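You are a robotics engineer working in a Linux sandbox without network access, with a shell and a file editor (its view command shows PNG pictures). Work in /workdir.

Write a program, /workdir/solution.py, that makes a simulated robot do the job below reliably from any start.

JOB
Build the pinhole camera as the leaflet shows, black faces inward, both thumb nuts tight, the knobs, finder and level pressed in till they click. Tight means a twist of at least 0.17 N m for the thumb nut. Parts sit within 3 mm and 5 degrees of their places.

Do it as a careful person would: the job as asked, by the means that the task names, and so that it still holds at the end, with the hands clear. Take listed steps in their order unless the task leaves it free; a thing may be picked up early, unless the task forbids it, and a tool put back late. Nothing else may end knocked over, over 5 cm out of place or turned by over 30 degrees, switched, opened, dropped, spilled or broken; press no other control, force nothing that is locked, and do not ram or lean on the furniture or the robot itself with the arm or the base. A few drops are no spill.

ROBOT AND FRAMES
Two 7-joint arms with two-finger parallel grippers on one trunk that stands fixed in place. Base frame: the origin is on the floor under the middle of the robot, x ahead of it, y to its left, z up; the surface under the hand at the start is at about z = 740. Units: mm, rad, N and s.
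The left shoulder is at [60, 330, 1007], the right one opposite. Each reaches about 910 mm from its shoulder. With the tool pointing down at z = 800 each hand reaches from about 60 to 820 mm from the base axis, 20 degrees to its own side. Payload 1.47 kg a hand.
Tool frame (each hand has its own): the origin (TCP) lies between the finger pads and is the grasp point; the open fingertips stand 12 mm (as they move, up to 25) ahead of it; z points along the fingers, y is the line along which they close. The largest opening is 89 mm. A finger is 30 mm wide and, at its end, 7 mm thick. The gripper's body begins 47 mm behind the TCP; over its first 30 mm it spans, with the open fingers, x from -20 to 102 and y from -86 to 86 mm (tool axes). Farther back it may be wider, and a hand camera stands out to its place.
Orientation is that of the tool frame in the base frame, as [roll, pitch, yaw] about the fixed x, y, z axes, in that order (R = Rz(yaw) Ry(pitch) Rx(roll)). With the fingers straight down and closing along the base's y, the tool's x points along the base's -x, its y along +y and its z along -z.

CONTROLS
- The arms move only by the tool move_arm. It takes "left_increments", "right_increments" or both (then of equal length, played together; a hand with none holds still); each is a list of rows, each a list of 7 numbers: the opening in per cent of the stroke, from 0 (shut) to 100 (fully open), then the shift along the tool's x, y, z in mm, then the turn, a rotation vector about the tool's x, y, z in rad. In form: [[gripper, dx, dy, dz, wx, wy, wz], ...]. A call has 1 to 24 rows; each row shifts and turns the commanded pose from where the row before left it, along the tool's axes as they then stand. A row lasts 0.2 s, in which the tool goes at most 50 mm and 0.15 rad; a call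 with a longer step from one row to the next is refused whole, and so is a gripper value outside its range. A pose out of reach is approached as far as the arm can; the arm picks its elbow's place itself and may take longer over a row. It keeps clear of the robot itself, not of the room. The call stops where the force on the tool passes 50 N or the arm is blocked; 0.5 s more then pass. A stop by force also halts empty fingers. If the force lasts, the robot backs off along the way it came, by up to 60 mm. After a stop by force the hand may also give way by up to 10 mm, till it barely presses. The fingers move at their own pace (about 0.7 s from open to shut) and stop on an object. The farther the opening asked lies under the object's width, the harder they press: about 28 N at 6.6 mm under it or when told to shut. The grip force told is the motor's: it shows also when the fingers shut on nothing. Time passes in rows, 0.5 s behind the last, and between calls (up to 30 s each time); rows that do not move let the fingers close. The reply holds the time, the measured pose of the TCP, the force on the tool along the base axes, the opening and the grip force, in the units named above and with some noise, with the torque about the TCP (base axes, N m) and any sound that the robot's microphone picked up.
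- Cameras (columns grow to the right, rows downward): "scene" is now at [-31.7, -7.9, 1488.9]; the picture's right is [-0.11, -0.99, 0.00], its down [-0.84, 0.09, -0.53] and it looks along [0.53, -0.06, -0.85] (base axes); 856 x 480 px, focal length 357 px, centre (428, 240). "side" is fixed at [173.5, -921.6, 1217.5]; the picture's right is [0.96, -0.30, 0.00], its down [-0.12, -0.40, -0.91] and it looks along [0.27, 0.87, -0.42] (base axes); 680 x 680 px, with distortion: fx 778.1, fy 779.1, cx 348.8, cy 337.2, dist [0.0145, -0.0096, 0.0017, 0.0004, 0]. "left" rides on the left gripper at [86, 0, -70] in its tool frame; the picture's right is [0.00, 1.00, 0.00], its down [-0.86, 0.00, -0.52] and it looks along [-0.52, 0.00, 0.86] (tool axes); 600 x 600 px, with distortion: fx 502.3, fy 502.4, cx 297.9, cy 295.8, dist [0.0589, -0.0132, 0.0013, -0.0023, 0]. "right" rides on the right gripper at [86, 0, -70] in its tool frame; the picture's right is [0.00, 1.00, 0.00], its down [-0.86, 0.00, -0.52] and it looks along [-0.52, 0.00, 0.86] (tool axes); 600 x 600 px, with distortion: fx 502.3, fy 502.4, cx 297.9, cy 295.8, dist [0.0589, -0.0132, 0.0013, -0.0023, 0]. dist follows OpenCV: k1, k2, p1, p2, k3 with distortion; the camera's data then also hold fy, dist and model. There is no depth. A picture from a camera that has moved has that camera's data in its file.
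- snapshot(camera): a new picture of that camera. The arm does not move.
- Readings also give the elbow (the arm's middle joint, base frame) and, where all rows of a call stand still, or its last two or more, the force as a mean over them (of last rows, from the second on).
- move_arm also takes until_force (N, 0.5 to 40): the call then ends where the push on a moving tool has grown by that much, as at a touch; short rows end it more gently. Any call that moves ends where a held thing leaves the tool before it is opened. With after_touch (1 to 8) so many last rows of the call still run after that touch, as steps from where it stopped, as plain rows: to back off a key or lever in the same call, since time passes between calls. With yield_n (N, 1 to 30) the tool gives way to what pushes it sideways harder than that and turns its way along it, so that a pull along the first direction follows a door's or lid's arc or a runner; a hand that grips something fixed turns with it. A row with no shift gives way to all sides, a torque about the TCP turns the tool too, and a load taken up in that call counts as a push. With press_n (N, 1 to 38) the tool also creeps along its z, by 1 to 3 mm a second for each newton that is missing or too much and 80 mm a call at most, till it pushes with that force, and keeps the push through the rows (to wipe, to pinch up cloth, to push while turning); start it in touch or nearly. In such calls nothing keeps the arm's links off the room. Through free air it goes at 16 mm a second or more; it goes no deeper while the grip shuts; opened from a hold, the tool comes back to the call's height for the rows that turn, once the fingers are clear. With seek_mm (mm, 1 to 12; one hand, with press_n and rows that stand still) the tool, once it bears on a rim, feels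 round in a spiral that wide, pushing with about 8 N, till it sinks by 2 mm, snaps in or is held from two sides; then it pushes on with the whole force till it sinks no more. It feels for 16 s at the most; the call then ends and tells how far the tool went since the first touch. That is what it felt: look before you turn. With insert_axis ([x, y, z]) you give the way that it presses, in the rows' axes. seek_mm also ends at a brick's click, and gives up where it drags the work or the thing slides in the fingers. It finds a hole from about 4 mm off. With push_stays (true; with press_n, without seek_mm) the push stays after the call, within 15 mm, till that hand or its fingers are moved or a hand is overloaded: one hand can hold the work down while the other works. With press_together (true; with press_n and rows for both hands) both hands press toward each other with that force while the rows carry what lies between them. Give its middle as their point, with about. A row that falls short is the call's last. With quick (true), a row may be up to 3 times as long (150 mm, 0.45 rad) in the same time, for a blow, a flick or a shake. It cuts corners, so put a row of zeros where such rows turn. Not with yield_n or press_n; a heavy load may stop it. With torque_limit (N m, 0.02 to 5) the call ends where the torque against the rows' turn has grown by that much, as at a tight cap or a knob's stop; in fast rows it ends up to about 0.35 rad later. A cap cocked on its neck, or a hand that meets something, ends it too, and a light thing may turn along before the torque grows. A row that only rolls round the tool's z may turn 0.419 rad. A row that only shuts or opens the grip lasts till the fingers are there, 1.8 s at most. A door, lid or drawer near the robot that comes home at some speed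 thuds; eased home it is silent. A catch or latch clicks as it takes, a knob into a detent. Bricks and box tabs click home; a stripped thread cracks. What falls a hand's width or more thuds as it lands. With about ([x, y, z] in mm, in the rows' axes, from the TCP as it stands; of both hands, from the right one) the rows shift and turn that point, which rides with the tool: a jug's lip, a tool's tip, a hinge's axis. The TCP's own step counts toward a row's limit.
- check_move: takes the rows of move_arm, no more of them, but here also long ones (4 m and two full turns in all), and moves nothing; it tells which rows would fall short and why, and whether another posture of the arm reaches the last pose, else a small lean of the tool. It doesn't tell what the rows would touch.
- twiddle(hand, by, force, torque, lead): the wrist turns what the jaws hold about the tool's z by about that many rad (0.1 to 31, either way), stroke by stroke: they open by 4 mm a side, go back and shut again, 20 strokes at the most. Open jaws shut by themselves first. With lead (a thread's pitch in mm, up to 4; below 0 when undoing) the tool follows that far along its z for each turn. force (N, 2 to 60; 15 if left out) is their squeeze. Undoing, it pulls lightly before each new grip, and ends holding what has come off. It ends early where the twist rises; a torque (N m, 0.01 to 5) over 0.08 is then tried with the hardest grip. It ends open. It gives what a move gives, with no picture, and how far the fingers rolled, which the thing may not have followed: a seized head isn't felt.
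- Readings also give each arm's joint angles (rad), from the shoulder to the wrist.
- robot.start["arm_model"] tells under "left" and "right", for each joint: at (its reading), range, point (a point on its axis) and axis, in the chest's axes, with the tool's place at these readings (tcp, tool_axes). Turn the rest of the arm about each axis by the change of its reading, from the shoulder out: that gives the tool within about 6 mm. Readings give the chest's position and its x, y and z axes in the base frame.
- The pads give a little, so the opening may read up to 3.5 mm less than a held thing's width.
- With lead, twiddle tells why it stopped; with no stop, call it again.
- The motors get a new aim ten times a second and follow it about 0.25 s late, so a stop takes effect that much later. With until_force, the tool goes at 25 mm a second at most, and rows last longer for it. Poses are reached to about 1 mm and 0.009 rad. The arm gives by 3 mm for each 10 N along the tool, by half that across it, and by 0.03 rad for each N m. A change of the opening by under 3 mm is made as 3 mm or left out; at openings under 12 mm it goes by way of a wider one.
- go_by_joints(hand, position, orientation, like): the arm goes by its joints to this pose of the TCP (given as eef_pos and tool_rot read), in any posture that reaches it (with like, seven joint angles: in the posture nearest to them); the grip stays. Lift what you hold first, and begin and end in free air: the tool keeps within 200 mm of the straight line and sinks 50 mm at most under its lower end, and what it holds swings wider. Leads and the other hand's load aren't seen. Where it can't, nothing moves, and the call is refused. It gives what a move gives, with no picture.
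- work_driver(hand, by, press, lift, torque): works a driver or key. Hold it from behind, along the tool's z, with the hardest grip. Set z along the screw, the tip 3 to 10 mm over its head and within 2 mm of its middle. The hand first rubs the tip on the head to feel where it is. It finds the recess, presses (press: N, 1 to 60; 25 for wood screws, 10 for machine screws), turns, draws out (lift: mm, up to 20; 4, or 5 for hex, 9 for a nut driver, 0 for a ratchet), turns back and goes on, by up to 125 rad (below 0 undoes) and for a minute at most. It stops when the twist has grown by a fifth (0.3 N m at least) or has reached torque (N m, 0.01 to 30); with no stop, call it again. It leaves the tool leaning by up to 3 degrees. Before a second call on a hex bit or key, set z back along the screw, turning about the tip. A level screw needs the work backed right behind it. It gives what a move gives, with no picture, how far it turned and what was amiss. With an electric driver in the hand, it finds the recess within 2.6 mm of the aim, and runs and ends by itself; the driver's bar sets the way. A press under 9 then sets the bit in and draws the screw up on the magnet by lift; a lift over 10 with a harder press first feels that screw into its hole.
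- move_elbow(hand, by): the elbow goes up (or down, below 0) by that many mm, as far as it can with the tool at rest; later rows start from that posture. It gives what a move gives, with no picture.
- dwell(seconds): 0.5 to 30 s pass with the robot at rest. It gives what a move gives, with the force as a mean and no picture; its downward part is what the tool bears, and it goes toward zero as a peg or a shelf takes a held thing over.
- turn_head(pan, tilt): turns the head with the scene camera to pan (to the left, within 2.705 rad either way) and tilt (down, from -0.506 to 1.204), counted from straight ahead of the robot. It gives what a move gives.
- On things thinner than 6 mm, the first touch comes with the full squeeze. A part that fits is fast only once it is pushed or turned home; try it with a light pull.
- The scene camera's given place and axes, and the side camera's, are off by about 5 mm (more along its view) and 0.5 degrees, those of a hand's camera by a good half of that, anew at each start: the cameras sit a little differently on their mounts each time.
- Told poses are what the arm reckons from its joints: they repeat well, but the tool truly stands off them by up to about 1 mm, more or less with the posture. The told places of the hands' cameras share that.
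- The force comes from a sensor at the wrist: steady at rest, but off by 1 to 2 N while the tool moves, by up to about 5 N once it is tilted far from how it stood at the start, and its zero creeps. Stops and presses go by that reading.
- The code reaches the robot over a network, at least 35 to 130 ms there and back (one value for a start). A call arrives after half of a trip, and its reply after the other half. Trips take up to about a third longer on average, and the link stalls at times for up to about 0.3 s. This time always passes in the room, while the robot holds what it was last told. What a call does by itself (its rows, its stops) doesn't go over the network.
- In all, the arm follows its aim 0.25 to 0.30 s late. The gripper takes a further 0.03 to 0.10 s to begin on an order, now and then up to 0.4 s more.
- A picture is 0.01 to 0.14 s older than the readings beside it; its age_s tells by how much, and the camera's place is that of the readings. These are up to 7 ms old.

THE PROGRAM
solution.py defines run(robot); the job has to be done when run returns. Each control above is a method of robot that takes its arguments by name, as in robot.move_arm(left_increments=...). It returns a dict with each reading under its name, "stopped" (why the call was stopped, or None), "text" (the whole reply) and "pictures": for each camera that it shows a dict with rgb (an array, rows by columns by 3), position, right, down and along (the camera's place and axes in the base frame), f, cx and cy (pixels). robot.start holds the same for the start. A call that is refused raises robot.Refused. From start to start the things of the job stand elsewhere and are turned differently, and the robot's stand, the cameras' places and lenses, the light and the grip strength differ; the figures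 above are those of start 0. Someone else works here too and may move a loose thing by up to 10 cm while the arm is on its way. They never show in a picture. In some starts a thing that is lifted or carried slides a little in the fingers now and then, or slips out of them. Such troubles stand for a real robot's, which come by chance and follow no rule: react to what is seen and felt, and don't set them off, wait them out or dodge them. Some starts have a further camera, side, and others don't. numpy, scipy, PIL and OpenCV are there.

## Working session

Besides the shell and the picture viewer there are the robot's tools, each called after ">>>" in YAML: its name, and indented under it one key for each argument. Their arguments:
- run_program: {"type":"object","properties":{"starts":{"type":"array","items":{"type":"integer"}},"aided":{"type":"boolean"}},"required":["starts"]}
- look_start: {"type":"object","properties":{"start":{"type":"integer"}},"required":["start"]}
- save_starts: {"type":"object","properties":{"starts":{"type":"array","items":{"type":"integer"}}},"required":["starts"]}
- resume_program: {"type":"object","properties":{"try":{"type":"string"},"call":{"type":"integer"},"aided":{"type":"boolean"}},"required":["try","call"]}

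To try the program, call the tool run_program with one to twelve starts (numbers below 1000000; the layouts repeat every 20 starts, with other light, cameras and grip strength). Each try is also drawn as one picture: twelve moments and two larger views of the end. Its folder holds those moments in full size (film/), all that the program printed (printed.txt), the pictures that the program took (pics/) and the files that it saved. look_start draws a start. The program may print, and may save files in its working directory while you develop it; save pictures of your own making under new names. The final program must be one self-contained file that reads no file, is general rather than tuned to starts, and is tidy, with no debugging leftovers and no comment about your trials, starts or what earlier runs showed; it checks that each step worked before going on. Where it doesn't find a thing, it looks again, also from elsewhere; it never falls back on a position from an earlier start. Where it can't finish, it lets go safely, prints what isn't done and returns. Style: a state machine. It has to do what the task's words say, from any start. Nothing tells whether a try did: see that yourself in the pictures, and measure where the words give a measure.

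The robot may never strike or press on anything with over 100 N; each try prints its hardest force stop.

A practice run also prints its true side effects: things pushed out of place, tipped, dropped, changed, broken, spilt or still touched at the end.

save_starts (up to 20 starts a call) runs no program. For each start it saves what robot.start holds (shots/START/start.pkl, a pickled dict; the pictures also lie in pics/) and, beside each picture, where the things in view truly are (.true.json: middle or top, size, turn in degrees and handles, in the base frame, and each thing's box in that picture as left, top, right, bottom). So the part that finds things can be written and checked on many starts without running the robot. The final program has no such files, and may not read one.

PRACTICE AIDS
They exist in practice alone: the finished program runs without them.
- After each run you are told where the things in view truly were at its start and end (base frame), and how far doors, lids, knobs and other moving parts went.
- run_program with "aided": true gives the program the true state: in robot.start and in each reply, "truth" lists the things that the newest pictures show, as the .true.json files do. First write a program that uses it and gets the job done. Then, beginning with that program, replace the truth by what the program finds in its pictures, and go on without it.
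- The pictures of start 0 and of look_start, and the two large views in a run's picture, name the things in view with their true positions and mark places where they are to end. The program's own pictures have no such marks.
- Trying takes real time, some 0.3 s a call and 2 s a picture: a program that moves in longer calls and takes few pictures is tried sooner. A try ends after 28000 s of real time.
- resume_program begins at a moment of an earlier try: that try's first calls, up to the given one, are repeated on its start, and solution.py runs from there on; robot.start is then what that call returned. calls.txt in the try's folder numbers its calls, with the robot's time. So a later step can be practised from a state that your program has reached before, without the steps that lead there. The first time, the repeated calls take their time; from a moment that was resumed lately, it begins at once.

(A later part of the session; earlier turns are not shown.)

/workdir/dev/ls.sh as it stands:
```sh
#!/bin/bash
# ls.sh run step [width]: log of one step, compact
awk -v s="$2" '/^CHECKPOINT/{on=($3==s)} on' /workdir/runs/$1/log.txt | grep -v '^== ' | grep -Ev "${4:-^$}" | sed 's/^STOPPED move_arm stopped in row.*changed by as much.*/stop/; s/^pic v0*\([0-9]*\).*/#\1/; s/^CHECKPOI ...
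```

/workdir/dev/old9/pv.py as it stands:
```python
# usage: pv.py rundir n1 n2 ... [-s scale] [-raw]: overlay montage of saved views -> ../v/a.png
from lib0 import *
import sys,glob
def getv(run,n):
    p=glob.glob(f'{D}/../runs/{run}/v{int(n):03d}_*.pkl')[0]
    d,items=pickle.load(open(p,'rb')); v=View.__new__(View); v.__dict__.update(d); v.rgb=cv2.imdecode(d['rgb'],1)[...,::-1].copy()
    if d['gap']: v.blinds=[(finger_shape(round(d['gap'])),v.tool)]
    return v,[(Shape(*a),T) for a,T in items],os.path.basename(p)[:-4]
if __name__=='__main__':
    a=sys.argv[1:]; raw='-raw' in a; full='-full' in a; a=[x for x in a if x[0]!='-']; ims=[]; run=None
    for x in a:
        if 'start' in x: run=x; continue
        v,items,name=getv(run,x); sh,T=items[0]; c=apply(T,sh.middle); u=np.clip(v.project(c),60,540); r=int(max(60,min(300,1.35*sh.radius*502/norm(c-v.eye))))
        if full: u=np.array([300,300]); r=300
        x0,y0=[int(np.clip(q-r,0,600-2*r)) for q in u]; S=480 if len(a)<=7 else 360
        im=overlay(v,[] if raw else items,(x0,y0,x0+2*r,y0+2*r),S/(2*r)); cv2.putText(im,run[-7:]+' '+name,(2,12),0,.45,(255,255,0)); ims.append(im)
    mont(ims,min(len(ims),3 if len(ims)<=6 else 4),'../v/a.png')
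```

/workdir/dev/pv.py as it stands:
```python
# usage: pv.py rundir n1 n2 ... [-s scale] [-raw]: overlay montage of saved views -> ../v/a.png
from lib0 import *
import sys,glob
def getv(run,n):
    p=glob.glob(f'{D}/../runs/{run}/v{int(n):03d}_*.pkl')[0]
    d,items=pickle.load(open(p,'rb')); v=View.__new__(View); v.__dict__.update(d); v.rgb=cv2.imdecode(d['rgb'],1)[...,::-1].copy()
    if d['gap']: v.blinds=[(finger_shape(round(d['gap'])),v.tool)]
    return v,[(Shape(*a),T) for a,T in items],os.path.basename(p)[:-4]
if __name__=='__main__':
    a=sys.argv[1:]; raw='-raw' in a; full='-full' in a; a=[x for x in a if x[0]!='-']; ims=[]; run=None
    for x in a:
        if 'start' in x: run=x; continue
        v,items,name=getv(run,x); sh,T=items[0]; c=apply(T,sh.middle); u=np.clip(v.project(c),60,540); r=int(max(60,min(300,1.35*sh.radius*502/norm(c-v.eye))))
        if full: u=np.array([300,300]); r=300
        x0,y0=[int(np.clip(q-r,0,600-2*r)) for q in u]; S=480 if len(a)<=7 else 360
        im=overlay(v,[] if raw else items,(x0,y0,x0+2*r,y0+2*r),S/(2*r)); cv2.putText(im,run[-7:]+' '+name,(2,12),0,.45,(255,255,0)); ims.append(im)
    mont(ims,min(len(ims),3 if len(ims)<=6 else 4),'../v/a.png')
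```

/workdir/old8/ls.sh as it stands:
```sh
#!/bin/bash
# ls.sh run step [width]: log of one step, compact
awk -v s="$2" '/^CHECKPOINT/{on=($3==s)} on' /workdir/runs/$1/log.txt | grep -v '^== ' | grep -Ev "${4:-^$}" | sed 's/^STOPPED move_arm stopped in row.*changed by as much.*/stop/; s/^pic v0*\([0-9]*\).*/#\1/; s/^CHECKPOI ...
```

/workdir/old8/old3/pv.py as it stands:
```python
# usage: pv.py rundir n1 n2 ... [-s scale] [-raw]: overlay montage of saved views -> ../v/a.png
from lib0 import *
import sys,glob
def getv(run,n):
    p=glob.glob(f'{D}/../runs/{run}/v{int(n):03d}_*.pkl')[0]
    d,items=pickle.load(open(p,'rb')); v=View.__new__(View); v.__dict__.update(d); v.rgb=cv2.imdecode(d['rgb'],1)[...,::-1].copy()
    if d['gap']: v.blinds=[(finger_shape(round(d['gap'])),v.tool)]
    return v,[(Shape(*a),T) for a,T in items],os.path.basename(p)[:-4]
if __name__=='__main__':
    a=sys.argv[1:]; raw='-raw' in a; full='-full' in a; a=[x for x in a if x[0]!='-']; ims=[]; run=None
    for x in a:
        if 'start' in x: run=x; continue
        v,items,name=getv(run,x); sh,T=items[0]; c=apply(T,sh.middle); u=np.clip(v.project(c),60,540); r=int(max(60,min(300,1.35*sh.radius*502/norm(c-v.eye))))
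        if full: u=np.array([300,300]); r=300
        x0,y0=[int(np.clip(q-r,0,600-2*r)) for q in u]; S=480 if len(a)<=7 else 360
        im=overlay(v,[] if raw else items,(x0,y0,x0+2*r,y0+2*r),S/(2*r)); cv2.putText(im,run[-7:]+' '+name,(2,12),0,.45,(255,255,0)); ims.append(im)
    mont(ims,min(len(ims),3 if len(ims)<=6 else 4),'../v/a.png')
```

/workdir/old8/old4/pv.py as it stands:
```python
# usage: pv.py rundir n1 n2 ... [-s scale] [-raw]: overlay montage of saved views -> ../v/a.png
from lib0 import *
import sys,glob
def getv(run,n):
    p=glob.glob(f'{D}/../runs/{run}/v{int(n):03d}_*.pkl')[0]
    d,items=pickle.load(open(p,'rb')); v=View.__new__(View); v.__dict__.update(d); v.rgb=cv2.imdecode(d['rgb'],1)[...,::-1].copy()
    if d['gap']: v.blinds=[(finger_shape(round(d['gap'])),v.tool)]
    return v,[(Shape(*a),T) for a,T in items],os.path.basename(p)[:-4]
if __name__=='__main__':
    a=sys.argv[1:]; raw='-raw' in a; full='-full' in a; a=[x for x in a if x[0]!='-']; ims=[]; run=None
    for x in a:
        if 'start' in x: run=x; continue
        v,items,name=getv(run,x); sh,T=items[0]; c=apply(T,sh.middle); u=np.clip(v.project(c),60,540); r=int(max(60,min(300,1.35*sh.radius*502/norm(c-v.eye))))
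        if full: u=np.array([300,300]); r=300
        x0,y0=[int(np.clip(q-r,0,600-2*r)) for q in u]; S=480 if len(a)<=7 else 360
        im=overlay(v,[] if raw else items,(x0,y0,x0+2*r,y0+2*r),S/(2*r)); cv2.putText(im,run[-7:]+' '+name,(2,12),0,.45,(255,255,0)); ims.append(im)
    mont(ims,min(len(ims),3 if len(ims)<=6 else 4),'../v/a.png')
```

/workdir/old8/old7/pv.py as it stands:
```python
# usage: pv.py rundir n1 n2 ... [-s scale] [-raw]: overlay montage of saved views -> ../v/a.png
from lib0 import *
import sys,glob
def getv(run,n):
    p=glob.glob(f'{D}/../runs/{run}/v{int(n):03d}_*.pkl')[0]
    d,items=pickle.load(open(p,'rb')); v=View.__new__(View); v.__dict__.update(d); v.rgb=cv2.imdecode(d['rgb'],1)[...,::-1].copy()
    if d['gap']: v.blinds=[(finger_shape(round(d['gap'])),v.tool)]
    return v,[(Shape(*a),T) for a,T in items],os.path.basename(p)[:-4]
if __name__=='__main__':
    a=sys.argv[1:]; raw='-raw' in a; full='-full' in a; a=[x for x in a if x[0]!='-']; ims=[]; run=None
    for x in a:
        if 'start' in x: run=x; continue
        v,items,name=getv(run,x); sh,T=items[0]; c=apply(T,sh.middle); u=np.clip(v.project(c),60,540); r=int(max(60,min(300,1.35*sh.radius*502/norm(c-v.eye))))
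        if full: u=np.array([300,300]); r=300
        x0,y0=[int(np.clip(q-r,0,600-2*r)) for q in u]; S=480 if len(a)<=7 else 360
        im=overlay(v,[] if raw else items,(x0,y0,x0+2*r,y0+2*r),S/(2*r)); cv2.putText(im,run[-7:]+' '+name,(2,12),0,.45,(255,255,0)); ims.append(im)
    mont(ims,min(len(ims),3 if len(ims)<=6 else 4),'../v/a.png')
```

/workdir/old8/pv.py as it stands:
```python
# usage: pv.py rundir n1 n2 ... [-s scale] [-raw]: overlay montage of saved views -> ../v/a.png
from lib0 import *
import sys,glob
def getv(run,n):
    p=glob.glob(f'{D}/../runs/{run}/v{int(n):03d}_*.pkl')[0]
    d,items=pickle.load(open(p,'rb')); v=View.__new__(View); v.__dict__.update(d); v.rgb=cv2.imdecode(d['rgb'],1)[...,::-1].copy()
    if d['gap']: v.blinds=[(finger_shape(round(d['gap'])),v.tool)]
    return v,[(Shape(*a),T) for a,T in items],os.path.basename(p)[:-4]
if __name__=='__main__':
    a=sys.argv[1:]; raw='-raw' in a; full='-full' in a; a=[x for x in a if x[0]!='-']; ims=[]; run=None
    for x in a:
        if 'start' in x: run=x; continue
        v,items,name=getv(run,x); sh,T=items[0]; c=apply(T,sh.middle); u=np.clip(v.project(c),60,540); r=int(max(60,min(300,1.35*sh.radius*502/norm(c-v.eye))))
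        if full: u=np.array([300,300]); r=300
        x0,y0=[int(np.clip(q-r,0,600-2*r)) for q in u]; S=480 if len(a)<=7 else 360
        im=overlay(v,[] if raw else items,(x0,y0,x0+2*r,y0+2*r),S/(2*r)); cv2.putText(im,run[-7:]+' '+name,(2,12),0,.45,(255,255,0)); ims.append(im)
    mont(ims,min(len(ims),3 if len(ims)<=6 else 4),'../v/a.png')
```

>>> run_program:
  starts: [76,100,101,102,103,104,105,106]

```text
start 76: the program ran to its end; ended at 1451 s after 870 calls; force stops 0; side effects: none; picture: runs/038_start76/film.png
truly, at the start (base frame, mm): camera base middle [527.0, -121.0, 790.0], turned -100.0 degrees; end block middle [732.0, 171.0, 775.0], turned 102.0 degrees; light baffle middle [451.0, 337.0, 778.0], turned -7.0 degrees; film roller middle [480.0, -410.0, 790.0], turned -90.0 degrees; end block middle [752.0, -393.0, 775.0], turned -123.0 degrees; light baffle middle [441.0, 258.0, 778.0], turned -7.0 degrees; film roller middle [480.0, -470.0, 790.0], turned -90.0 degrees; film roll middle [471.0, 28.0, 772.0], turned 36.0 degrees; empty spool middle [428.0, 148.0, 794.0], turned -97.0 degrees; front panel middle [630.0, 45.0, 775.0], turned -179.0 degrees; window panel middle [599.0, 274.0, 779.0], turned -97.0 degrees; pinhole plate middle [507.0, 139.0, 778.0], turned -97.0 degrees; sliding shutter middle [581.0, 130.0, 792.0], turned -97.0 degrees; top plate middle [622.0, -375.0, 772.0], turned -90.0 degrees; thumb nut middle [403.0, -301.0, 747.0], turned 36.0 degrees; thumb nut middle [351.0, -170.0, 747.0], turned 97.0 degrees
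truly, at the end (base frame, mm): camera base middle [523.0, -118.0, 790.0], turned -104.0 degrees; end block middle [543.0, -40.0, 789.0], turned 76.0 degrees; light baffle middle [509.0, -146.0, 788.0], turned -104.0 degrees; film roller middle [546.0, -91.0, 786.0], turned -64.0 degrees; end block middle [504.0, -195.0, 789.0], turned -104.0 degrees; light baffle middle [524.0, -86.0, 788.0], turned -104.0 degrees; film roller middle [531.0, -151.0, 786.0], turned -59.0 degrees; film roll middle [536.0, -66.0, 787.0], turned 97.0 degrees; empty spool middle [511.0, -169.0, 787.0], turned -104.0 degrees; front panel middle [499.0, -112.0, 789.0], turned -104.0 degrees; window panel middle [548.0, -123.0, 789.0], turned 76.0 degrees; pinhole plate middle [504.0, -113.0, 788.0], turned 76.0 degrees; sliding shutter middle [584.0, 130.0, 792.0], turned -97.0 degrees; top plate middle [523.0, -118.0, 828.0], turned -104.0 degrees; thumb nut middle [504.0, -195.0, 839.0], turned 130.0 degrees; thumb nut middle [542.0, -40.0, 839.0], turned 179.0 degrees
carry: dropped on purpose
approach: the pinhole plate doesn't lie as it did
carry: dropped on purpose
search: no level is found
search: no level is found
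search: no level is found
search: no level is found
search: no level is found
search: no level is found
search: no level is found
search: no level is found
Not done: level, finder, shutter

start 100: the program ran to its end; ended at 840 s after 692 calls; force stops 0; side effects: none; picture: runs/038_start100/film.png
truly, at the start (base frame, mm): camera base middle [430.0, -100.0, 790.0], turned -90.0 degrees; end block middle [330.0, -160.0, 775.0], turned 109.0 degrees; light baffle middle [441.0, 316.0, 778.0], turned -13.0 degrees; film roller middle [356.0, -448.0, 790.0], turned -91.0 degrees; end block middle [587.0, -79.0, 775.0], turned 77.0 degrees; light baffle middle [424.0, 238.0, 778.0], turned -13.0 degrees; film roller middle [355.0, -508.0, 790.0], turned -91.0 degrees; film roll middle [256.0, 193.0, 772.0], turned -66.0 degrees; empty spool middle [399.0, 130.0, 794.0], turned -103.0 degrees; front panel middle [509.0, 254.0, 779.0], turned -103.0 degrees; window panel middle [582.0, 237.0, 779.0], turned -103.0 degrees; pinhole plate middle [476.0, 113.0, 778.0], turned -103.0 degrees; sliding shutter middle [549.0, 96.0, 792.0], turned -103.0 degrees; top plate middle [499.0, -416.0, 772.0], turned -91.0 degrees; thumb nut middle [501.0, 12.0, 747.0], turned -26.0 degrees; thumb nut middle [351.0, -80.0, 747.0], turned 151.0 degrees
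truly, at the end (base frame, mm): camera base middle [431.0, -100.0, 790.0], turned -90.0 degrees; end block middle [431.0, -180.0, 789.0], turned -89.0 degrees; light baffle middle [425.0, -132.0, 788.0], turned -90.0 degrees; film roller middle [447.0, -69.0, 786.0], turned -85.0 degrees; end block middle [431.0, -20.0, 789.0], turned 90.0 degrees; light baffle middle [424.0, -69.0, 788.0], turned 90.0 degrees; film roller middle [447.0, -131.0, 786.0], turned -60.0 degrees; film roll middle [431.0, -47.0, 786.0], turned 56.0 degrees; empty spool middle [431.0, -153.0, 786.0], turned -117.0 degrees; front panel middle [406.0, -101.0, 789.0], turned -90.0 degrees; window panel middle [535.0, 101.0, 796.0], turned -94.0 degrees; pinhole plate middle [477.0, 112.0, 778.0], turned -103.0 degrees; sliding shutter middle [552.0, 96.0, 792.0], turned -103.0 degrees; top plate middle [498.0, -416.0, 772.0], turned -91.0 degrees; thumb nut middle [501.0, 12.0, 747.0], turned -26.0 degrees; thumb nut middle [351.0, -80.0, 747.0], turned 151.0 degrees
carry: dropped on purpose
unjam: the baffle sticks 14.0 mm over its seat
carry: dropped on purpose
search: no window panel is found
search: no window panel is found
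search: no window panel is found
search: no window panel is found
search: no window panel is found
search: no window panel is found
search: no window panel is found
inspect: the window panel isn't where it was seen
Not done: window panel, pinhole plate, top plate, thumb nut, thumb nut, knob, knob, level, finder, shutter

start 101: the program ran to its end; ended at 417 s after 315 calls; force stops 0; side effects: none; picture: runs/038_start101/film.png
truly, at the start (base frame, mm): camera base middle [464.0, 74.0, 790.0], turned 88.0 degrees; end block middle [281.0, 109.0, 775.0], turned 99.0 degrees; light baffle middle [438.0, 445.0, 778.0], turned -2.0 degrees; film roller middle [380.0, -210.0, 790.0], turned -90.0 degrees; end block middle [278.0, -223.0, 775.0], turned 6.0 degrees; light baffle middle [435.0, 365.0, 778.0], turned -2.0 degrees; film roller middle [380.0, -270.0, 790.0], turned -90.0 degrees; film roll middle [351.0, 39.0, 772.0], turned -140.0 degrees; empty spool middle [431.0, 255.0, 794.0], turned -92.0 degrees; front panel middle [303.0, 314.0, 749.0], turned 96.0 degrees; window panel middle [591.0, 395.0, 779.0], turned -92.0 degrees; pinhole plate middle [511.0, 252.0, 778.0], turned -92.0 degrees; sliding shutter middle [585.0, 250.0, 792.0], turned -92.0 degrees; top plate middle [522.0, -175.0, 772.0], turned -90.0 degrees; thumb nut middle [481.0, -316.0, 747.0], turned 118.0 degrees; thumb nut middle [261.0, -130.0, 747.0], turned -52.0 degrees
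truly, at the end (base frame, mm): camera base middle [464.0, 74.0, 790.0], turned 88.0 degrees; end block middle [281.0, 109.0, 775.0], turned 99.0 degrees; light baffle middle [462.0, 194.0, 770.0], turned 7.0 degrees; film roller middle [447.0, 44.0, 786.0], turned -63.0 degrees; end block middle [278.0, -223.0, 775.0], turned 6.0 degrees; light baffle middle [470.0, 43.0, 788.0], turned 87.0 degrees; film roller middle [450.0, 106.0, 786.0], turned -39.0 degrees; film roll middle [351.0, 39.0, 772.0], turned -140.0 degrees; empty spool middle [432.0, 255.0, 794.0], turned -92.0 degrees; front panel middle [303.0, 314.0, 749.0], turned 96.0 degrees; window panel middle [591.0, 395.0, 779.0], turned -92.0 degrees; pinhole plate middle [512.0, 252.0, 778.0], turned -92.0 degrees; sliding shutter middle [585.0, 250.0, 792.0], turned -92.0 degrees; top plate middle [522.0, -175.0, 772.0], turned -90.0 degrees; thumb nut middle [481.0, -316.0, 747.0], turned 118.0 degrees; thumb nut middle [261.0, -130.0, 747.0], turned -52.0 degrees
carry: dropped on purpose
inspect: the baffle isn't where it was seen
inspect: the baffle isn't where it was seen
inspect: the baffle isn't where it was seen
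inspect: the baffle isn't where it was seen
inspect: the baffle isn't where it was seen
search: no baffle is found
search: no baffle is found
search: no baffle is found
Not done: baffle, film roll, spool, end block, end block, front panel, window panel, pinhole plate, top plate, thumb nut, thumb nut, knob, knob, level, finder, shutter

start 102: the program ran to its end; ended at 1758 s after 1079 calls; force stops 0; side effects: none; picture: runs/038_start102/film.png
truly, at the start (base frame, mm): camera base middle [437.0, 84.0, 790.0], turned -153.0 degrees; end block middle [725.0, -74.0, 775.0], turned 167.0 degrees; light baffle middle [550.0, 519.0, 778.0], turned -1.0 degrees; film roller middle [497.0, -214.0, 790.0], turned -86.0 degrees; end block middle [635.0, 226.0, 775.0], turned 54.0 degrees; light baffle middle [549.0, 439.0, 778.0], turned -1.0 degrees; film roller middle [502.0, -274.0, 790.0], turned -86.0 degrees; film roll middle [521.0, 221.0, 772.0], turned 90.0 degrees; empty spool middle [548.0, 329.0, 794.0], turned -91.0 degrees; front panel middle [427.0, 539.0, 749.0], turned 69.0 degrees; window panel middle [704.0, 472.0, 779.0], turned -91.0 degrees; pinhole plate middle [627.0, 328.0, 778.0], turned -91.0 degrees; sliding shutter middle [702.0, 327.0, 792.0], turned -91.0 degrees; top plate middle [636.0, -168.0, 772.0], turned -86.0 degrees; thumb nut middle [362.0, -168.0, 747.0], turned -101.0 degrees; thumb nut middle [345.0, -49.0, 747.0], turned -77.0 degrees
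truly, at the end (base frame, mm): camera base middle [438.0, 83.0, 790.0], turned -153.0 degrees; end block middle [367.0, 46.0, 789.0], turned -153.0 degrees; light baffle middle [408.0, 74.0, 788.0], turned 27.0 degrees; film roller middle [473.0, 83.0, 786.0], turned -44.0 degrees; end block middle [509.0, 120.0, 789.0], turned 27.0 degrees; light baffle middle [462.0, 103.0, 788.0], turned 27.0 degrees; film roller middle [418.0, 55.0, 786.0], turned -45.0 degrees; film roll middle [485.0, 107.0, 787.0], turned -29.0 degrees; empty spool middle [391.0, 59.0, 786.0], turned -135.0 degrees; front panel middle [427.0, 105.0, 789.0], turned -152.0 degrees; window panel middle [449.0, 61.0, 789.0], turned -153.0 degrees; pinhole plate middle [430.0, 101.0, 788.0], turned -152.0 degrees; sliding shutter middle [596.0, 185.0, 755.0], turned -109.0 degrees; top plate middle [438.0, 83.0, 828.0], turned -153.0 degrees; thumb nut middle [367.0, 46.0, 839.0], turned 61.0 degrees; thumb nut middle [509.0, 120.0, 839.0], turned 162.0 degrees
carry: dropped on purpose
carry: dropped on purpose
inspect: the finder isn't where it was seen
carry: dropped on purpose
search: no shutter is found
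search: no shutter is found
inspect: the shutter isn't where it was seen
search: no shutter is found
inspect: the shutter isn't where it was seen
search: no shutter is found
search: no shutter is found
search: no shutter is found
Not done: shutter

start 103: the program ran to its end; ended at 527 s after 384 calls; force stops 0; side effects: none; picture: runs/038_start103/film.png
truly, at the start (base frame, mm): camera base middle [493.0, -31.0, 790.0], turned -133.0 degrees; end block middle [740.0, 126.0, 775.0], turned -1.0 degrees; light baffle middle [480.0, 385.0, 778.0], turned 0.0 degrees; film roller middle [480.0, -310.0, 790.0], turned -90.0 degrees; end block middle [335.0, -179.0, 775.0], turned -2.0 degrees; light baffle middle [480.0, 305.0, 778.0], turned 0.0 degrees; film roller middle [480.0, -370.0, 790.0], turned -90.0 degrees; film roll middle [677.0, 47.0, 772.0], turned 128.0 degrees; empty spool middle [480.0, 195.0, 794.0], turned -90.0 degrees; front panel middle [623.0, 470.0, 775.0], turned 19.0 degrees; window panel middle [635.0, 340.0, 779.0], turned -90.0 degrees; pinhole plate middle [559.0, 195.0, 778.0], turned -90.0 degrees; sliding shutter middle [634.0, 195.0, 792.0], turned -90.0 degrees; top plate middle [622.0, -275.0, 772.0], turned -90.0 degrees; thumb nut middle [597.0, 102.0, 747.0], turned -139.0 degrees; thumb nut middle [404.0, -191.0, 747.0], turned 102.0 degrees
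truly, at the end (base frame, mm): camera base middle [493.0, -33.0, 790.0], turned -133.0 degrees; end block middle [548.0, 25.0, 789.0], turned 47.0 degrees; light baffle middle [468.0, -52.0, 788.0], turned -133.0 degrees; film roller middle [526.0, -21.0, 786.0], turned -58.0 degrees; end block middle [439.0, -92.0, 789.0], turned -133.0 degrees; light baffle middle [510.0, -6.0, 788.0], turned 47.0 degrees; film roller middle [484.0, -67.0, 786.0], turned -58.0 degrees; film roll middle [529.0, 5.0, 786.0], turned 28.0 degrees; empty spool middle [458.0, -72.0, 786.0], turned -35.0 degrees; front panel middle [475.0, -17.0, 789.0], turned -133.0 degrees; window panel middle [511.0, -51.0, 789.0], turned 47.0 degrees; pinhole plate middle [477.0, 74.0, 741.0], turned -30.0 degrees; sliding shutter middle [634.0, 195.0, 792.0], turned -90.0 degrees; top plate middle [622.0, -275.0, 772.0], turned -90.0 degrees; thumb nut middle [597.0, 102.0, 747.0], turned -139.0 degrees; thumb nut middle [404.0, -191.0, 747.0], turned 102.0 degrees
carry: dropped on purpose
carry: dropped on purpose
make_plan: no way to take the pinhole plate
make_plan: no way to take the pinhole plate
make_plan: no way to take the pinhole plate
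make_plan: no way to take the pinhole plate
make_plan: no way to take the pinhole plate
make_plan: no way to take the pinhole plate
make_plan: no way to take the pinhole plate
make_plan: no way to take the pinhole plate
Not done: pinhole plate, top plate, thumb nut, thumb nut, knob, knob, level, finder, shutter

start 104: the program ran to its end; ended at 338 s after 201 calls; force stops 0; side effects: none; picture: runs/038_start104/film.png
truly, at the start (base frame, mm): camera base middle [526.0, -84.0, 790.0], turned 1.0 degrees; end block middle [705.0, -301.0, 775.0], turned -114.0 degrees; light baffle middle [430.0, 335.0, 778.0], turned 0.0 degrees; film roller middle [430.0, -360.0, 790.0], turned -90.0 degrees; end block middle [288.0, -37.0, 775.0], turned -173.0 degrees; light baffle middle [430.0, 255.0, 778.0], turned 0.0 degrees; film roller middle [430.0, -420.0, 790.0], turned -90.0 degrees; film roll middle [327.0, 126.0, 772.0], turned -88.0 degrees; empty spool middle [430.0, 145.0, 794.0], turned -90.0 degrees; front panel middle [676.0, 169.0, 749.0], turned -89.0 degrees; window panel middle [585.0, 290.0, 779.0], turned -90.0 degrees; pinhole plate middle [509.0, 145.0, 778.0], turned -90.0 degrees; sliding shutter middle [584.0, 145.0, 792.0], turned -90.0 degrees; top plate middle [572.0, -325.0, 772.0], turned -90.0 degrees; thumb nut middle [373.0, -83.0, 747.0], turned 119.0 degrees; thumb nut middle [390.0, -296.0, 751.0], turned -75.0 degrees
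truly, at the end (base frame, mm): camera base middle [526.0, -84.0, 790.0], turned 1.0 degrees; end block middle [705.0, -301.0, 775.0], turned -114.0 degrees; light baffle middle [430.0, 335.0, 778.0], turned 0.0 degrees; film roller middle [430.0, -360.0, 790.0], turned -90.0 degrees; end block middle [288.0, -37.0, 775.0], turned -173.0 degrees; light baffle middle [430.0, 255.0, 778.0], turned 0.0 degrees; film roller middle [430.0, -420.0, 790.0], turned -90.0 degrees; film roll middle [327.0, 126.0, 772.0], turned -88.0 degrees; empty spool middle [430.0, 145.0, 794.0], turned -90.0 degrees; front panel middle [676.0, 169.0, 749.0], turned -89.0 degrees; window panel middle [585.0, 290.0, 779.0], turned -90.0 degrees; pinhole plate middle [509.0, 145.0, 778.0], turned -90.0 degrees; sliding shutter middle [584.0, 145.0, 792.0], turned -90.0 degrees; top plate middle [572.0, -325.0, 772.0], turned -90.0 degrees; thumb nut middle [373.0, -83.0, 747.0], turned 119.0 degrees; thumb nut middle [390.0, -296.0, 751.0], turned -75.0 degrees
approach: the roller isn't seen before the fingers
inspect: the roller isn't where it was seen
make_plan: no way to take the roller
make_plan: no way to take the roller
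inspect: the roller isn't where it was seen
inspect: the roller isn't where it was seen
inspect: the roller isn't where it was seen
make_plan: no way to take the roller
make_plan: no way to take the roller
Not done: roller, roller, baffle, baffle, film roll, spool, end block, end block, front panel, window panel, pinhole plate, top plate, thumb nut, thumb nut, knob, knob, level, finder, shutter

start 105: the program ran to its end; ended at 1961 s after 1208 calls; force stops 0; side effects: none; picture: runs/038_start105/film.png
truly, at the start (base frame, mm): camera base middle [426.0, 107.0, 790.0], turned -100.0 degrees; end block middle [597.0, 249.0, 775.0], turned 34.0 degrees; light baffle middle [292.0, 460.0, 778.0], turned 7.0 degrees; film roller middle [455.0, -175.0, 790.0], turned -89.0 degrees; end block middle [534.0, 120.0, 775.0], turned -97.0 degrees; light baffle middle [301.0, 381.0, 778.0], turned 7.0 degrees; film roller middle [457.0, -235.0, 790.0], turned -89.0 degrees; film roll middle [612.0, 73.0, 772.0], turned 8.0 degrees; empty spool middle [314.0, 272.0, 794.0], turned -83.0 degrees; front panel middle [377.0, 425.0, 779.0], turned -83.0 degrees; window panel middle [451.0, 434.0, 779.0], turned -83.0 degrees; pinhole plate middle [393.0, 281.0, 778.0], turned -83.0 degrees; sliding shutter middle [467.0, 290.0, 792.0], turned -83.0 degrees; top plate middle [597.0, -136.0, 772.0], turned -89.0 degrees; thumb nut middle [297.0, -149.0, 747.0], turned -148.0 degrees; thumb nut middle [319.0, -319.0, 747.0], turned 85.0 degrees
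truly, at the end (base frame, mm): camera base middle [426.0, 111.0, 790.0], turned -97.0 degrees; end block middle [417.0, 31.0, 789.0], turned -95.0 degrees; light baffle middle [416.0, 80.0, 788.0], turned -96.0 degrees; film roller middle [445.0, 140.0, 786.0], turned 75.0 degrees; end block middle [435.0, 190.0, 789.0], turned 84.0 degrees; light baffle middle [423.0, 142.0, 788.0], turned 83.0 degrees; film roller middle [438.0, 78.0, 786.0], turned -51.0 degrees; film roll middle [432.0, 163.0, 786.0], turned -61.0 degrees; empty spool middle [420.0, 58.0, 786.0], turned 13.0 degrees; front panel middle [401.0, 113.0, 789.0], turned -96.0 degrees; window panel middle [451.0, 108.0, 789.0], turned 84.0 degrees; pinhole plate middle [406.0, 112.0, 788.0], turned -97.0 degrees; sliding shutter middle [467.0, 290.0, 792.0], turned -83.0 degrees; top plate middle [426.0, 111.0, 828.0], turned -96.0 degrees; thumb nut middle [435.0, 190.0, 839.0], turned 35.0 degrees; thumb nut middle [417.0, 31.0, 839.0], turned -138.0 degrees
carry: the part has slipped out of the fingers
carry: dropped on purpose
inspect: the film roll isn't where it was seen
carry: the part has slipped out of the fingers
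unjam: the end block sticks 9.2 mm over its seat
carry: dropped on purpose
grip: the fingers met something
carry: the part has slipped out of the fingers
make_plan: no way to take the level
inspect: the level isn't where it was seen
search: no level is found
search: no level is found
inspect: the level isn't where it was seen
inspect: the level isn't where it was seen
search: no level is found
inspect: the level isn't where it was seen
Not done: level, finder, shutter

start 106: the program ran to its end; ended at 1669 s after 1051 calls; force stops 0; side effects: none; picture: runs/038_start106/film.png
truly, at the start (base frame, mm): camera base middle [272.0, -122.0, 790.0], turned 80.0 degrees; end block middle [398.0, -72.0, 775.0], turned 63.0 degrees; light baffle middle [279.0, 322.0, 778.0], turned 12.0 degrees; film roller middle [378.0, -322.0, 790.0], turned -89.0 degrees; end block middle [585.0, 35.0, 775.0], turned -112.0 degrees; light baffle middle [295.0, 244.0, 778.0], turned 12.0 degrees; film roller middle [378.0, -382.0, 790.0], turned -89.0 degrees; film roll middle [272.0, -252.0, 772.0], turned -81.0 degrees; empty spool middle [317.0, 136.0, 794.0], turned -78.0 degrees; front panel middle [356.0, 513.0, 749.0], turned -18.0 degrees; window panel middle [440.0, 309.0, 779.0], turned -78.0 degrees; pinhole plate middle [395.0, 152.0, 778.0], turned -78.0 degrees; sliding shutter middle [468.0, 167.0, 792.0], turned -78.0 degrees; top plate middle [520.0, -286.0, 772.0], turned -89.0 degrees; thumb nut middle [583.0, -249.0, 747.0], turned 170.0 degrees; thumb nut middle [299.0, -341.0, 747.0], turned -57.0 degrees
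truly, at the end (base frame, mm): camera base middle [269.0, -123.0, 790.0], turned 80.0 degrees; end block middle [255.0, -202.0, 789.0], turned -100.0 degrees; light baffle middle [281.0, -93.0, 788.0], turned 81.0 degrees; film roller middle [248.0, -150.0, 786.0], turned -55.0 degrees; end block middle [282.0, -44.0, 789.0], turned 80.0 degrees; light baffle middle [270.0, -154.0, 788.0], turned 81.0 degrees; film roller middle [258.0, -90.0, 786.0], turned -40.0 degrees; film roll middle [260.0, -175.0, 786.0], turned -168.0 degrees; empty spool middle [278.0, -71.0, 786.0], turned -72.0 degrees; front panel middle [293.0, -128.0, 789.0], turned 80.0 degrees; window panel middle [244.0, -119.0, 789.0], turned -100.0 degrees; pinhole plate middle [288.0, -127.0, 788.0], turned -100.0 degrees; sliding shutter middle [298.0, -129.0, 802.0], turned 81.0 degrees; top plate middle [269.0, -123.0, 828.0], turned 80.0 degrees; thumb nut middle [282.0, -44.0, 839.0], turned -67.0 degrees; thumb nut middle [255.0, -202.0, 839.0], turned 51.0 degrees
carry: dropped on purpose
search: no baffle is found
inspect: the baffle isn't where it was seen
carry: dropped on purpose
inspect: the window panel isn't where it was seen
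carry: dropped on purpose
carry: dropped on purpose
unjam: the finder sticks 7.1 mm over its seat
The camera is built.
```

```bash
cd /workdir/dev; export OMP_NUM_THREADS=1; grep -v "^==" ../runs/038_start104/log.txt | cut -c1-130 | head -60 | tr '\n' '|'; python pv.py 038_start104 1 2 3 4 5 6 -full
```

```text
cwd /workdir/runs/038_start104|DROPS (7 12 17)|seek leaflet [726.8 -25.6 741.0] -1.63 1.31 0.85 0.46|seek tray [507.5 -322.6 780.9] 1.00 1.41 0.69 0.72|seek rack [927.8 389.0 790.0] 1.00 1.62 0.97 0.64|seek base [529.5 -82.9 790.4] 1.00 1.44 0.89 0.55|calibrate left 4 (0.76 0.69)|calibrate right 4 (0.77 0.71)|seek leaflet [725.9 -25.3 741.0] -1.63 1.37 0.87 0.50|seek tray [918.4 391.5 781.0] 1.00 1.45 0.80 0.65|seek rack [504.4 238.9 790.0] 1.00 1.59 0.92 0.67|seek front panel [676.1 168.6 748.9] -0.00 1.27 0.70 0.58|seek end block [705.4 -301.5 775.0] 1.00 1.55 0.84 0.71|seek end block [288.6 -38.2 775.0] 1.00 1.33 0.76 0.57|seek film roll [327.1 123.9 772.5] 1.00 1.50 0.71 0.79|seek finder [480.4 -180.5 756.0] 0.88 0.80 0.60 0.35|seek level [378.1 -472.8 749.1] 1.00 1.08 0.62 0.60|seek thumb nut [390.2 -297.6 751.8] 0.66 1.47 0.74 0.73|seek thumb nut [373.1 -84.2 747.0] 1.00 1.41 0.72 0.68|seek knob [538.5 -501.5 752.2] -0.00 1.67 0.89 0.77|seek knob [297.9 -107.5 749.3] 0.50 1.32 0.67 0.65|CHECKPOINT step 0 roller call 47|plan roller  left 3.68 tip [-2.5 0.0 39.8] tilts 30.00 30.00 gap 26.50 early 0.00|approach roller NOT FOUND [4.5 -7.4 -0.0] 0.01 zz 1.00 merit -0.12 -0.04 0.03 -0.21|pic v001_approach|TROUBLE approach the roller isn't seen before the fingers|inspect roller NOT FOUND [-2.9 0.5 -0.0] 0.01 zz 1.00 merit -0.18 -0.15 0.05 -0.28|pic v002_inspect|inspect roller NOT FOUND [-2.1 0.5 0.0] 0.02 zz 1.00 merit -0.11 0.18 0.04 0.16|pic v003_inspect|TROUBLE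 inspect the roller isn't where it was seen|pic v004_search|pic v005_search|base [0.5 -0.8 -0.0] 0.25 0.79 86.63|seek roller [727.8 -16.3 745.3] 0.00 1.23 0.94 0.51|pic v006_search|inspect roller moved [2.7 1.9 -0.0] 0.12 zz -0.00 merit 1.54 0.94 0.78 -0.10|pic v007_inspect|TROUBLE make_plan no way to take the roller|inspect roller moved [-0.1 -0.9 0.0] 0.04 zz 0.00 merit 1.26 0.96 0.75 0.35|pic v008_inspect|leaning 0.55 0.65 (0.85 0.00)|inspect roller moved [0.1 -0.9 0.1] 0.17 zz 0.00 merit 0.92 0.96 0.55 0.57|pic v009_inspect|TROUBLE make_plan no way to take the roller|seek roller [772.3 205.4 745.2] 0.00 1.38 0.94 0.95|pic v010_search|leaning 0.03 0.04 (0.45 0.03)|inspect roller NOT FOUND [4.6 -7.8 -0.0] 0.09 zz 0.00 merit -0.44 -0.47 0.03 -0.81|pic v011_inspect|leaning 0.14 0.16 (0.93 0.04)|inspect roller NOT FOUND [-6.3 -3.5 -0.0] 0.42 zz -0.00 merit -0.38 -0.51 0.14 -0.41|pic v012_inspect|TROUBLE inspect the roller isn't where it was seen|pic v013_search|pic v014_search|base [0.2 -0.1 0.1] -0.03 0.78 89.28|pic v015_search|seek roller [402.3 152.1 745.3] 0.00 1.50 0.73 0.77|pic v016_search|
```

View /workdir/v/a.png

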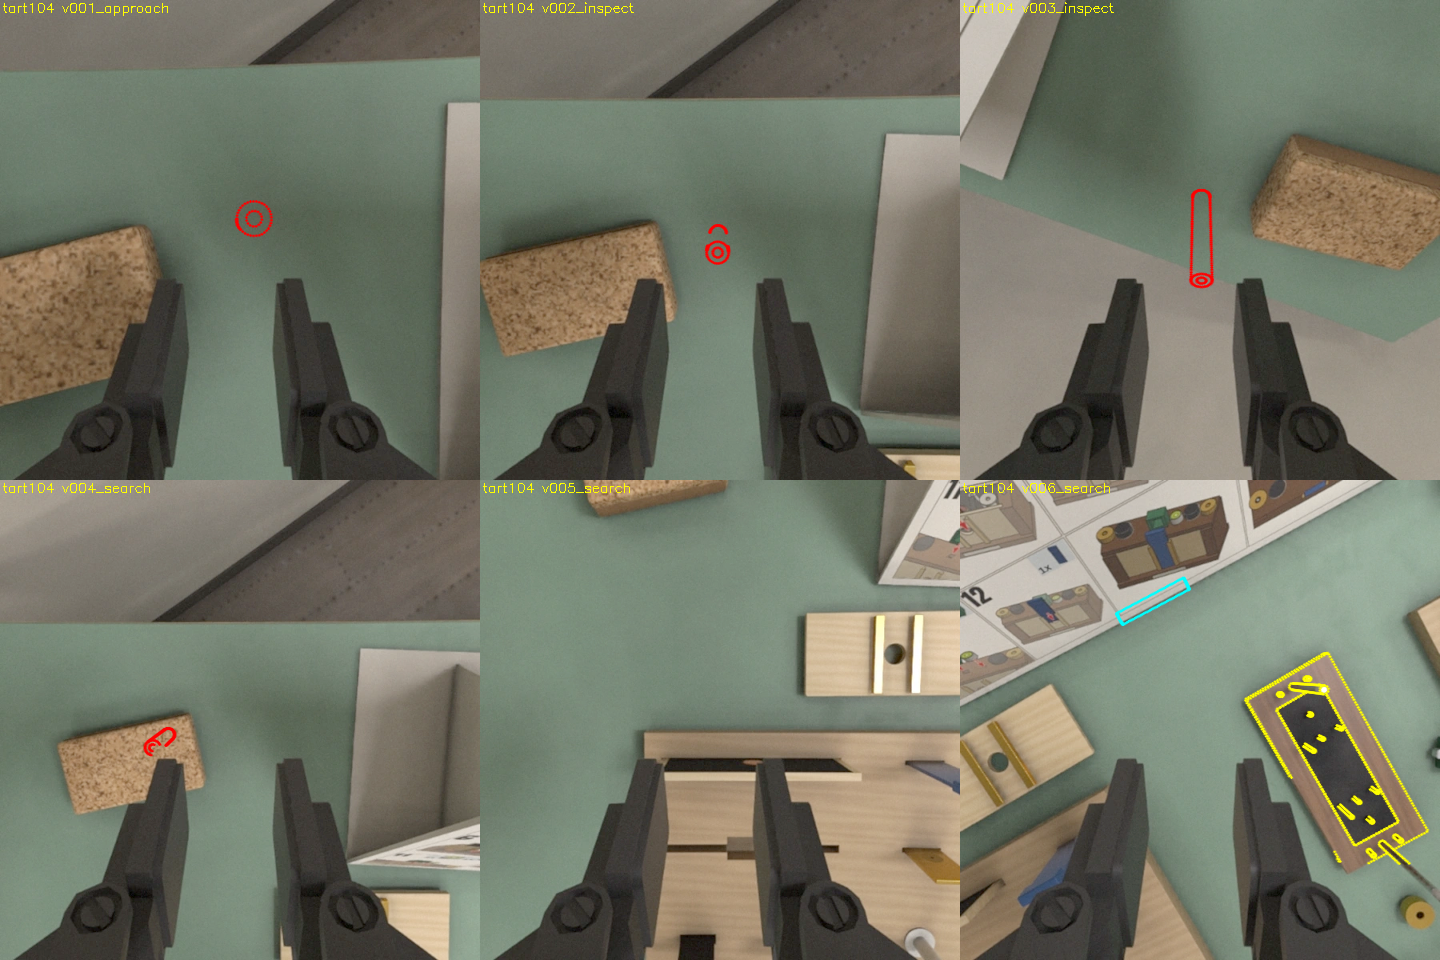

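```bash
cd /workdir/dev; export OMP_NUM_THREADS=1; ./ls.sh 038_start102 9 125 '^(base|host)'; ./ls.sh 038_start76 9 125 '^(base|host)';  ./ls.sh 038_start106 9 125 '^(base|host)'
```

```text
CK step 9 window panel call 296|inspect window panel moved [-1.7 -0.1 0.0] 0.23 zz 1.00 merit 1.68 0.85 0.83 -0.96|#44|plan window panel  left 1.79 tip [0.0 0.0 49.0] tilts 0.16 0.00 gap 22 early 0.00|approach window panel moved [-0.1 0.1 0.0] 0.07 zz 1.00 merit 1.71 1.00 0.97 0.02|#45|gap 6.00 6 [-0.3 -0.2 0.0]|DEVDROP window panel [592.1 293.7 912.3]|TROUBLE carry dropped on purpose|seek window panel [655.6 139.9 742.9] 0.00 1.60 0.93 0.67|#46|told apart (0.00 0.00) -0.01 0.00|inspect window panel moved [0.0 0.0 -0.0] 0.12 zz 0.00 merit 1.73 0.95 0.78 -1.03|#47|told apart (0.00 0.00) -0.01 0.00|inspect window panel moved [-0.1 0.0 -0.0] 0.14 zz 0.00 merit 1.73 0.95 0.79 -1.01|#48|told apart (0.00 0.00) -0.03 0.00|inspect window panel moved [-0.0 0.1 0.0] 0.46 zz -0.01 merit 1.70 0.95 0.75 -1.02|#49|leaning 0.74 0.74 (0.21 0.01)|told apart (0.00 0.00) -0.02 0.00|inspect window panel moved [-0.0 0.1 0.0] 0.38 zz -0.01 merit 1.68 0.94 0.74 -1.02|#50|leaning 0.52 0.54 (0.45 0.03)|told apart (17.69 -3.90) -0.06 -309.98|inspect knob moved [-1.2 -0.3 -0.0] 0.36 zz -0.00 merit 1.45 0.93 0.52 -0.49|#51|leaning 0.54 0.58 (0.34 0.16)|inspect knob moved [-1.0 -0.2 0.0] 0.40 zz -0.00 merit 1.45 0.91 0.54 -0.50|#52|plan window panel STAGE left 9.10 tip [56.0 1.8 35.0] tilts 0.33 42.73 gap 86 early 0.00|approach window panel moved [0.2 0.4 -0.1] 0.19 zz -0.00 merit 1.78 0.97 0.81 -1.18|#53|gap 69.60 70 [-0.3 -0.3 0.1]|load [-0.6 0.0 -0.1] [0.2 0.0] 0.77 54.94|loose [-0.6 0.2 -0.2] [0.4 0.3] 0.80 58.12|lead 3.13 needs 13.25|#54|gap 6.00 6 [0.8 1.2 1.3]|load [0.2 -0.3 -0.1] [-0.0 0.1] 0.84 35.17|loose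 [0.2 -0.3 0.2] [-0.0 2.4] 0.91 42.01|lead 7.37 needs 3.29|#55|load [-0.0 0.0 -0.0] [0.0 -0.0] 0.81 35.35|load [-0.1 0.0 -0.0] [0.0 0.0] 0.75 31.51|lead -3.52 needs 3.26|#56||#57|load [0.0 -0.0 -0.1] [0.0 0.0] 0.84 35.84|#58|aligned [0.1 0.1] [-0.1 0.2 -0.0]|stop|lowered 69.90 [-0.4 -0.2] [0.0 0.5 -0.5]|load [-0.0 -0.1 -0.1] [-0.0 0.0] 0.86 36.88|loose [-0.7 -0.0 0.0] [-0.0 -0.1] 0.92 41.53|lead 4.79 needs 10.01|#59|retry 1 missed [-0.3 0.1] aim [0.5 0.0]|stop|lowered 69.85 [0.3 0.0] [0.0 0.3 -0.2]|retry 2 missed [0.3 0.0] aim [-1.0 0.0]|stop|lowered 70.05 [-1.5 0.5] [0.1 0.1 -0.5]|retry 3 missed [-1.5 0.5] aim [-0.8 -0.2]|stop|lowered 69.95 [-1.0 -0.8] [0.3 0.3 -0.5]|retry 4 missed [-1.0 -0.8] aim [1.0 0.0]|lowered -0.05 [1.1 0.1] [-0.4 -1.3 3.6]|verify [-0.1 -0.0 -0.2] [-0.0 -0.2 0.1] 0.68 39.54|#60|
CK step 9 window panel call 277|inspect window panel moved [-1.1 0.7 0.0] 0.06 zz 1.00 merit 0.47 -0.39 0.87 -0.48|#44|inspect window panel moved [-0.9 0.2 -0.0] 0.25 zz 1.00 merit 1.59 0.78 0.81 -0.77|#45|plan window panel  left 1.99 tip [0.0 0.0 49.0] tilts 0.25 0.00 gap 22 early 0.00|approach window panel moved [-0.2 0.4 -0.0] 0.12 zz 1.00 merit 1.95 0.98 0.97 -0.39|#46|gap 6.00 6 [-0.4 0.0 0.3]|DEVDROP window panel [590.0 198.3 928.8]|TROUBLE carry dropped on purpose|seek window panel [552.9 173.4 765.0] 0.00 1.89 0.99 0.90|#47|leaning 0.74 0.79 (70.62 3.14)|told apart (0.00 0.00) 0.03 0.00|inspect window panel moved [-1.2 -0.1 0.1] 179.96 zz 0.00 merit 1.68 0.91 0.77 -1.04|#48|leaning 0.69 0.70 (0.50 0.01)|told apart (1.14 0.00) -0.04 0.00|inspect window panel moved [0.4 -0.7 0.2] 0.34 zz 0.00 merit 1.60 0.92 0.69 -1.10|#49|plan window panel STAGE left 9.29 tip [-44.4 1.4 35.0] tilts 14.80 49.15 gap 86 early 0.00|approach window panel moved [-0.3 0.7 0.1] 0.19 zz 0.00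 merit 1.68 0.89 0.78 -1.34|#50|gap 69.60 70 [0.2 0.0 0.1]|load [0.4 -0.1 -0.1] [-0.0 -0.2] 0.48 32.09|loose [0.3 0.5 0.9] [0.0 -3.0] 0.80 105.99|lead 76.81 needs 4.63|#51|load [0.3 -0.0 -0.1] [-0.1 -0.3] 0.54 46.44|load [0.0 0.0 0.0] [-0.0 -0.0] 0.82 110.20|lead 70.10 needs 5.41|#52|SLID|#53|gap 6.00 6 [0.1 -1.2 0.6]|load [-0.0 -0.0 0.0] [-0.0 -0.1] 0.90 39.39|loose [-0.1 -0.0 0.0] [-0.0 -0.4] 0.92 41.67|lead 2.51 needs 10.06|#54|load [-0.1 0.0 0.0] [-0.0 -0.2] 0.91 40.36|#55|aligned [-0.4 0.1] [0.0 -0.1 -0.2]|stop|lowered 0.84 [-0.0 0.2] [-0.2 -0.1 0.5]|verify [0.5 0.0 0.8] [0.0 -0.0 -0.2] 0.97 68.81|#56|
CK step 9 window panel call 439|told apart (17.76 0.00) -0.07 -1816.50|inspect window panel moved [-0.5 0.5 0.0] 0.19 zz 1.00 merit 1.50 0.61 0.88 -0.89|#73|plan window panel  left 1.55 tip [0.0 0.0 49.0] tilts 0.18 0.00 gap 22 early 0.00|approach window panel moved [-0.4 0.1 0.0] 0.06 zz 1.00 merit 1.97 1.00 0.98 -0.47|#74|gap 5.90 6 [1.0 0.6 0.7]|DEVDROP window panel [368.4 150.3 910.5]|TROUBLE carry dropped on purpose|seek window panel [199.5 66.3 774.8] 1.00 1.15 0.69 0.47|#75|leaning 0.41 0.59 (24.74 0.07)|inspect window panel NOT FOUND [1.7 -3.0 23.5] 4.15 zz 1.00 merit 0.48 -0.09 0.59 -0.37|#76|leaning 0.26 0.34 (9.66 0.11)|told apart (-10.37 8.46) -0.06 -107.77|inspect window panel NOT FOUND [-39.9 -1.8 0.1] 179.06 zz 1.00 merit 0.98 0.77 0.20 -1.32|#77|TROUBLE inspect the window panel isn't where it was seen|seek window panel [384.5 148.7 796.8] 1.00 1.36 0.88 0.49|#78|inspect window panel moved [-17.9 -1.2 0.0] 13.38 zz 1.00 merit 1.81 0.91 0.90 -1.07|#79|plan window panel  left 1.63 tip [0.0 0.0 49.0] tilts 0.09 0.00 gap 22 early 0.00|approach window panel moved [-0.4 0.1 0.0] 0.18 zz 1.00 merit 1.25 0.95 0.97 0.73|#80|gap 5.90 6 [0.6 0.5 0.3]|load [0.0 -0.1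 -0.1] [0.0 0.0] 0.89 40.75|loose [-0.7 -0.1 0.0] [-0.0 -0.0] 0.98 47.98|lead 8.06 needs 10.88|#81|load [0.0 0.0 -0.1] [0.0 0.0] 0.91 41.79|#82|aligned [0.1 -0.2] [0.1 0.1 0.2]|stop|lowered 0.66 [-0.6 -0.2] [0.9 1.2 1.3]|verify [0.7 0.3 0.6] [-0.1 -0.1 0.3] 0.98 71.56|#83|
```

```bash
cd /workdir/dev; export OMP_NUM_THREADS=1; python pv.py 038_start102 47 53 60 038_start76 48 50 56 -raw
```

```text
(no output)
```

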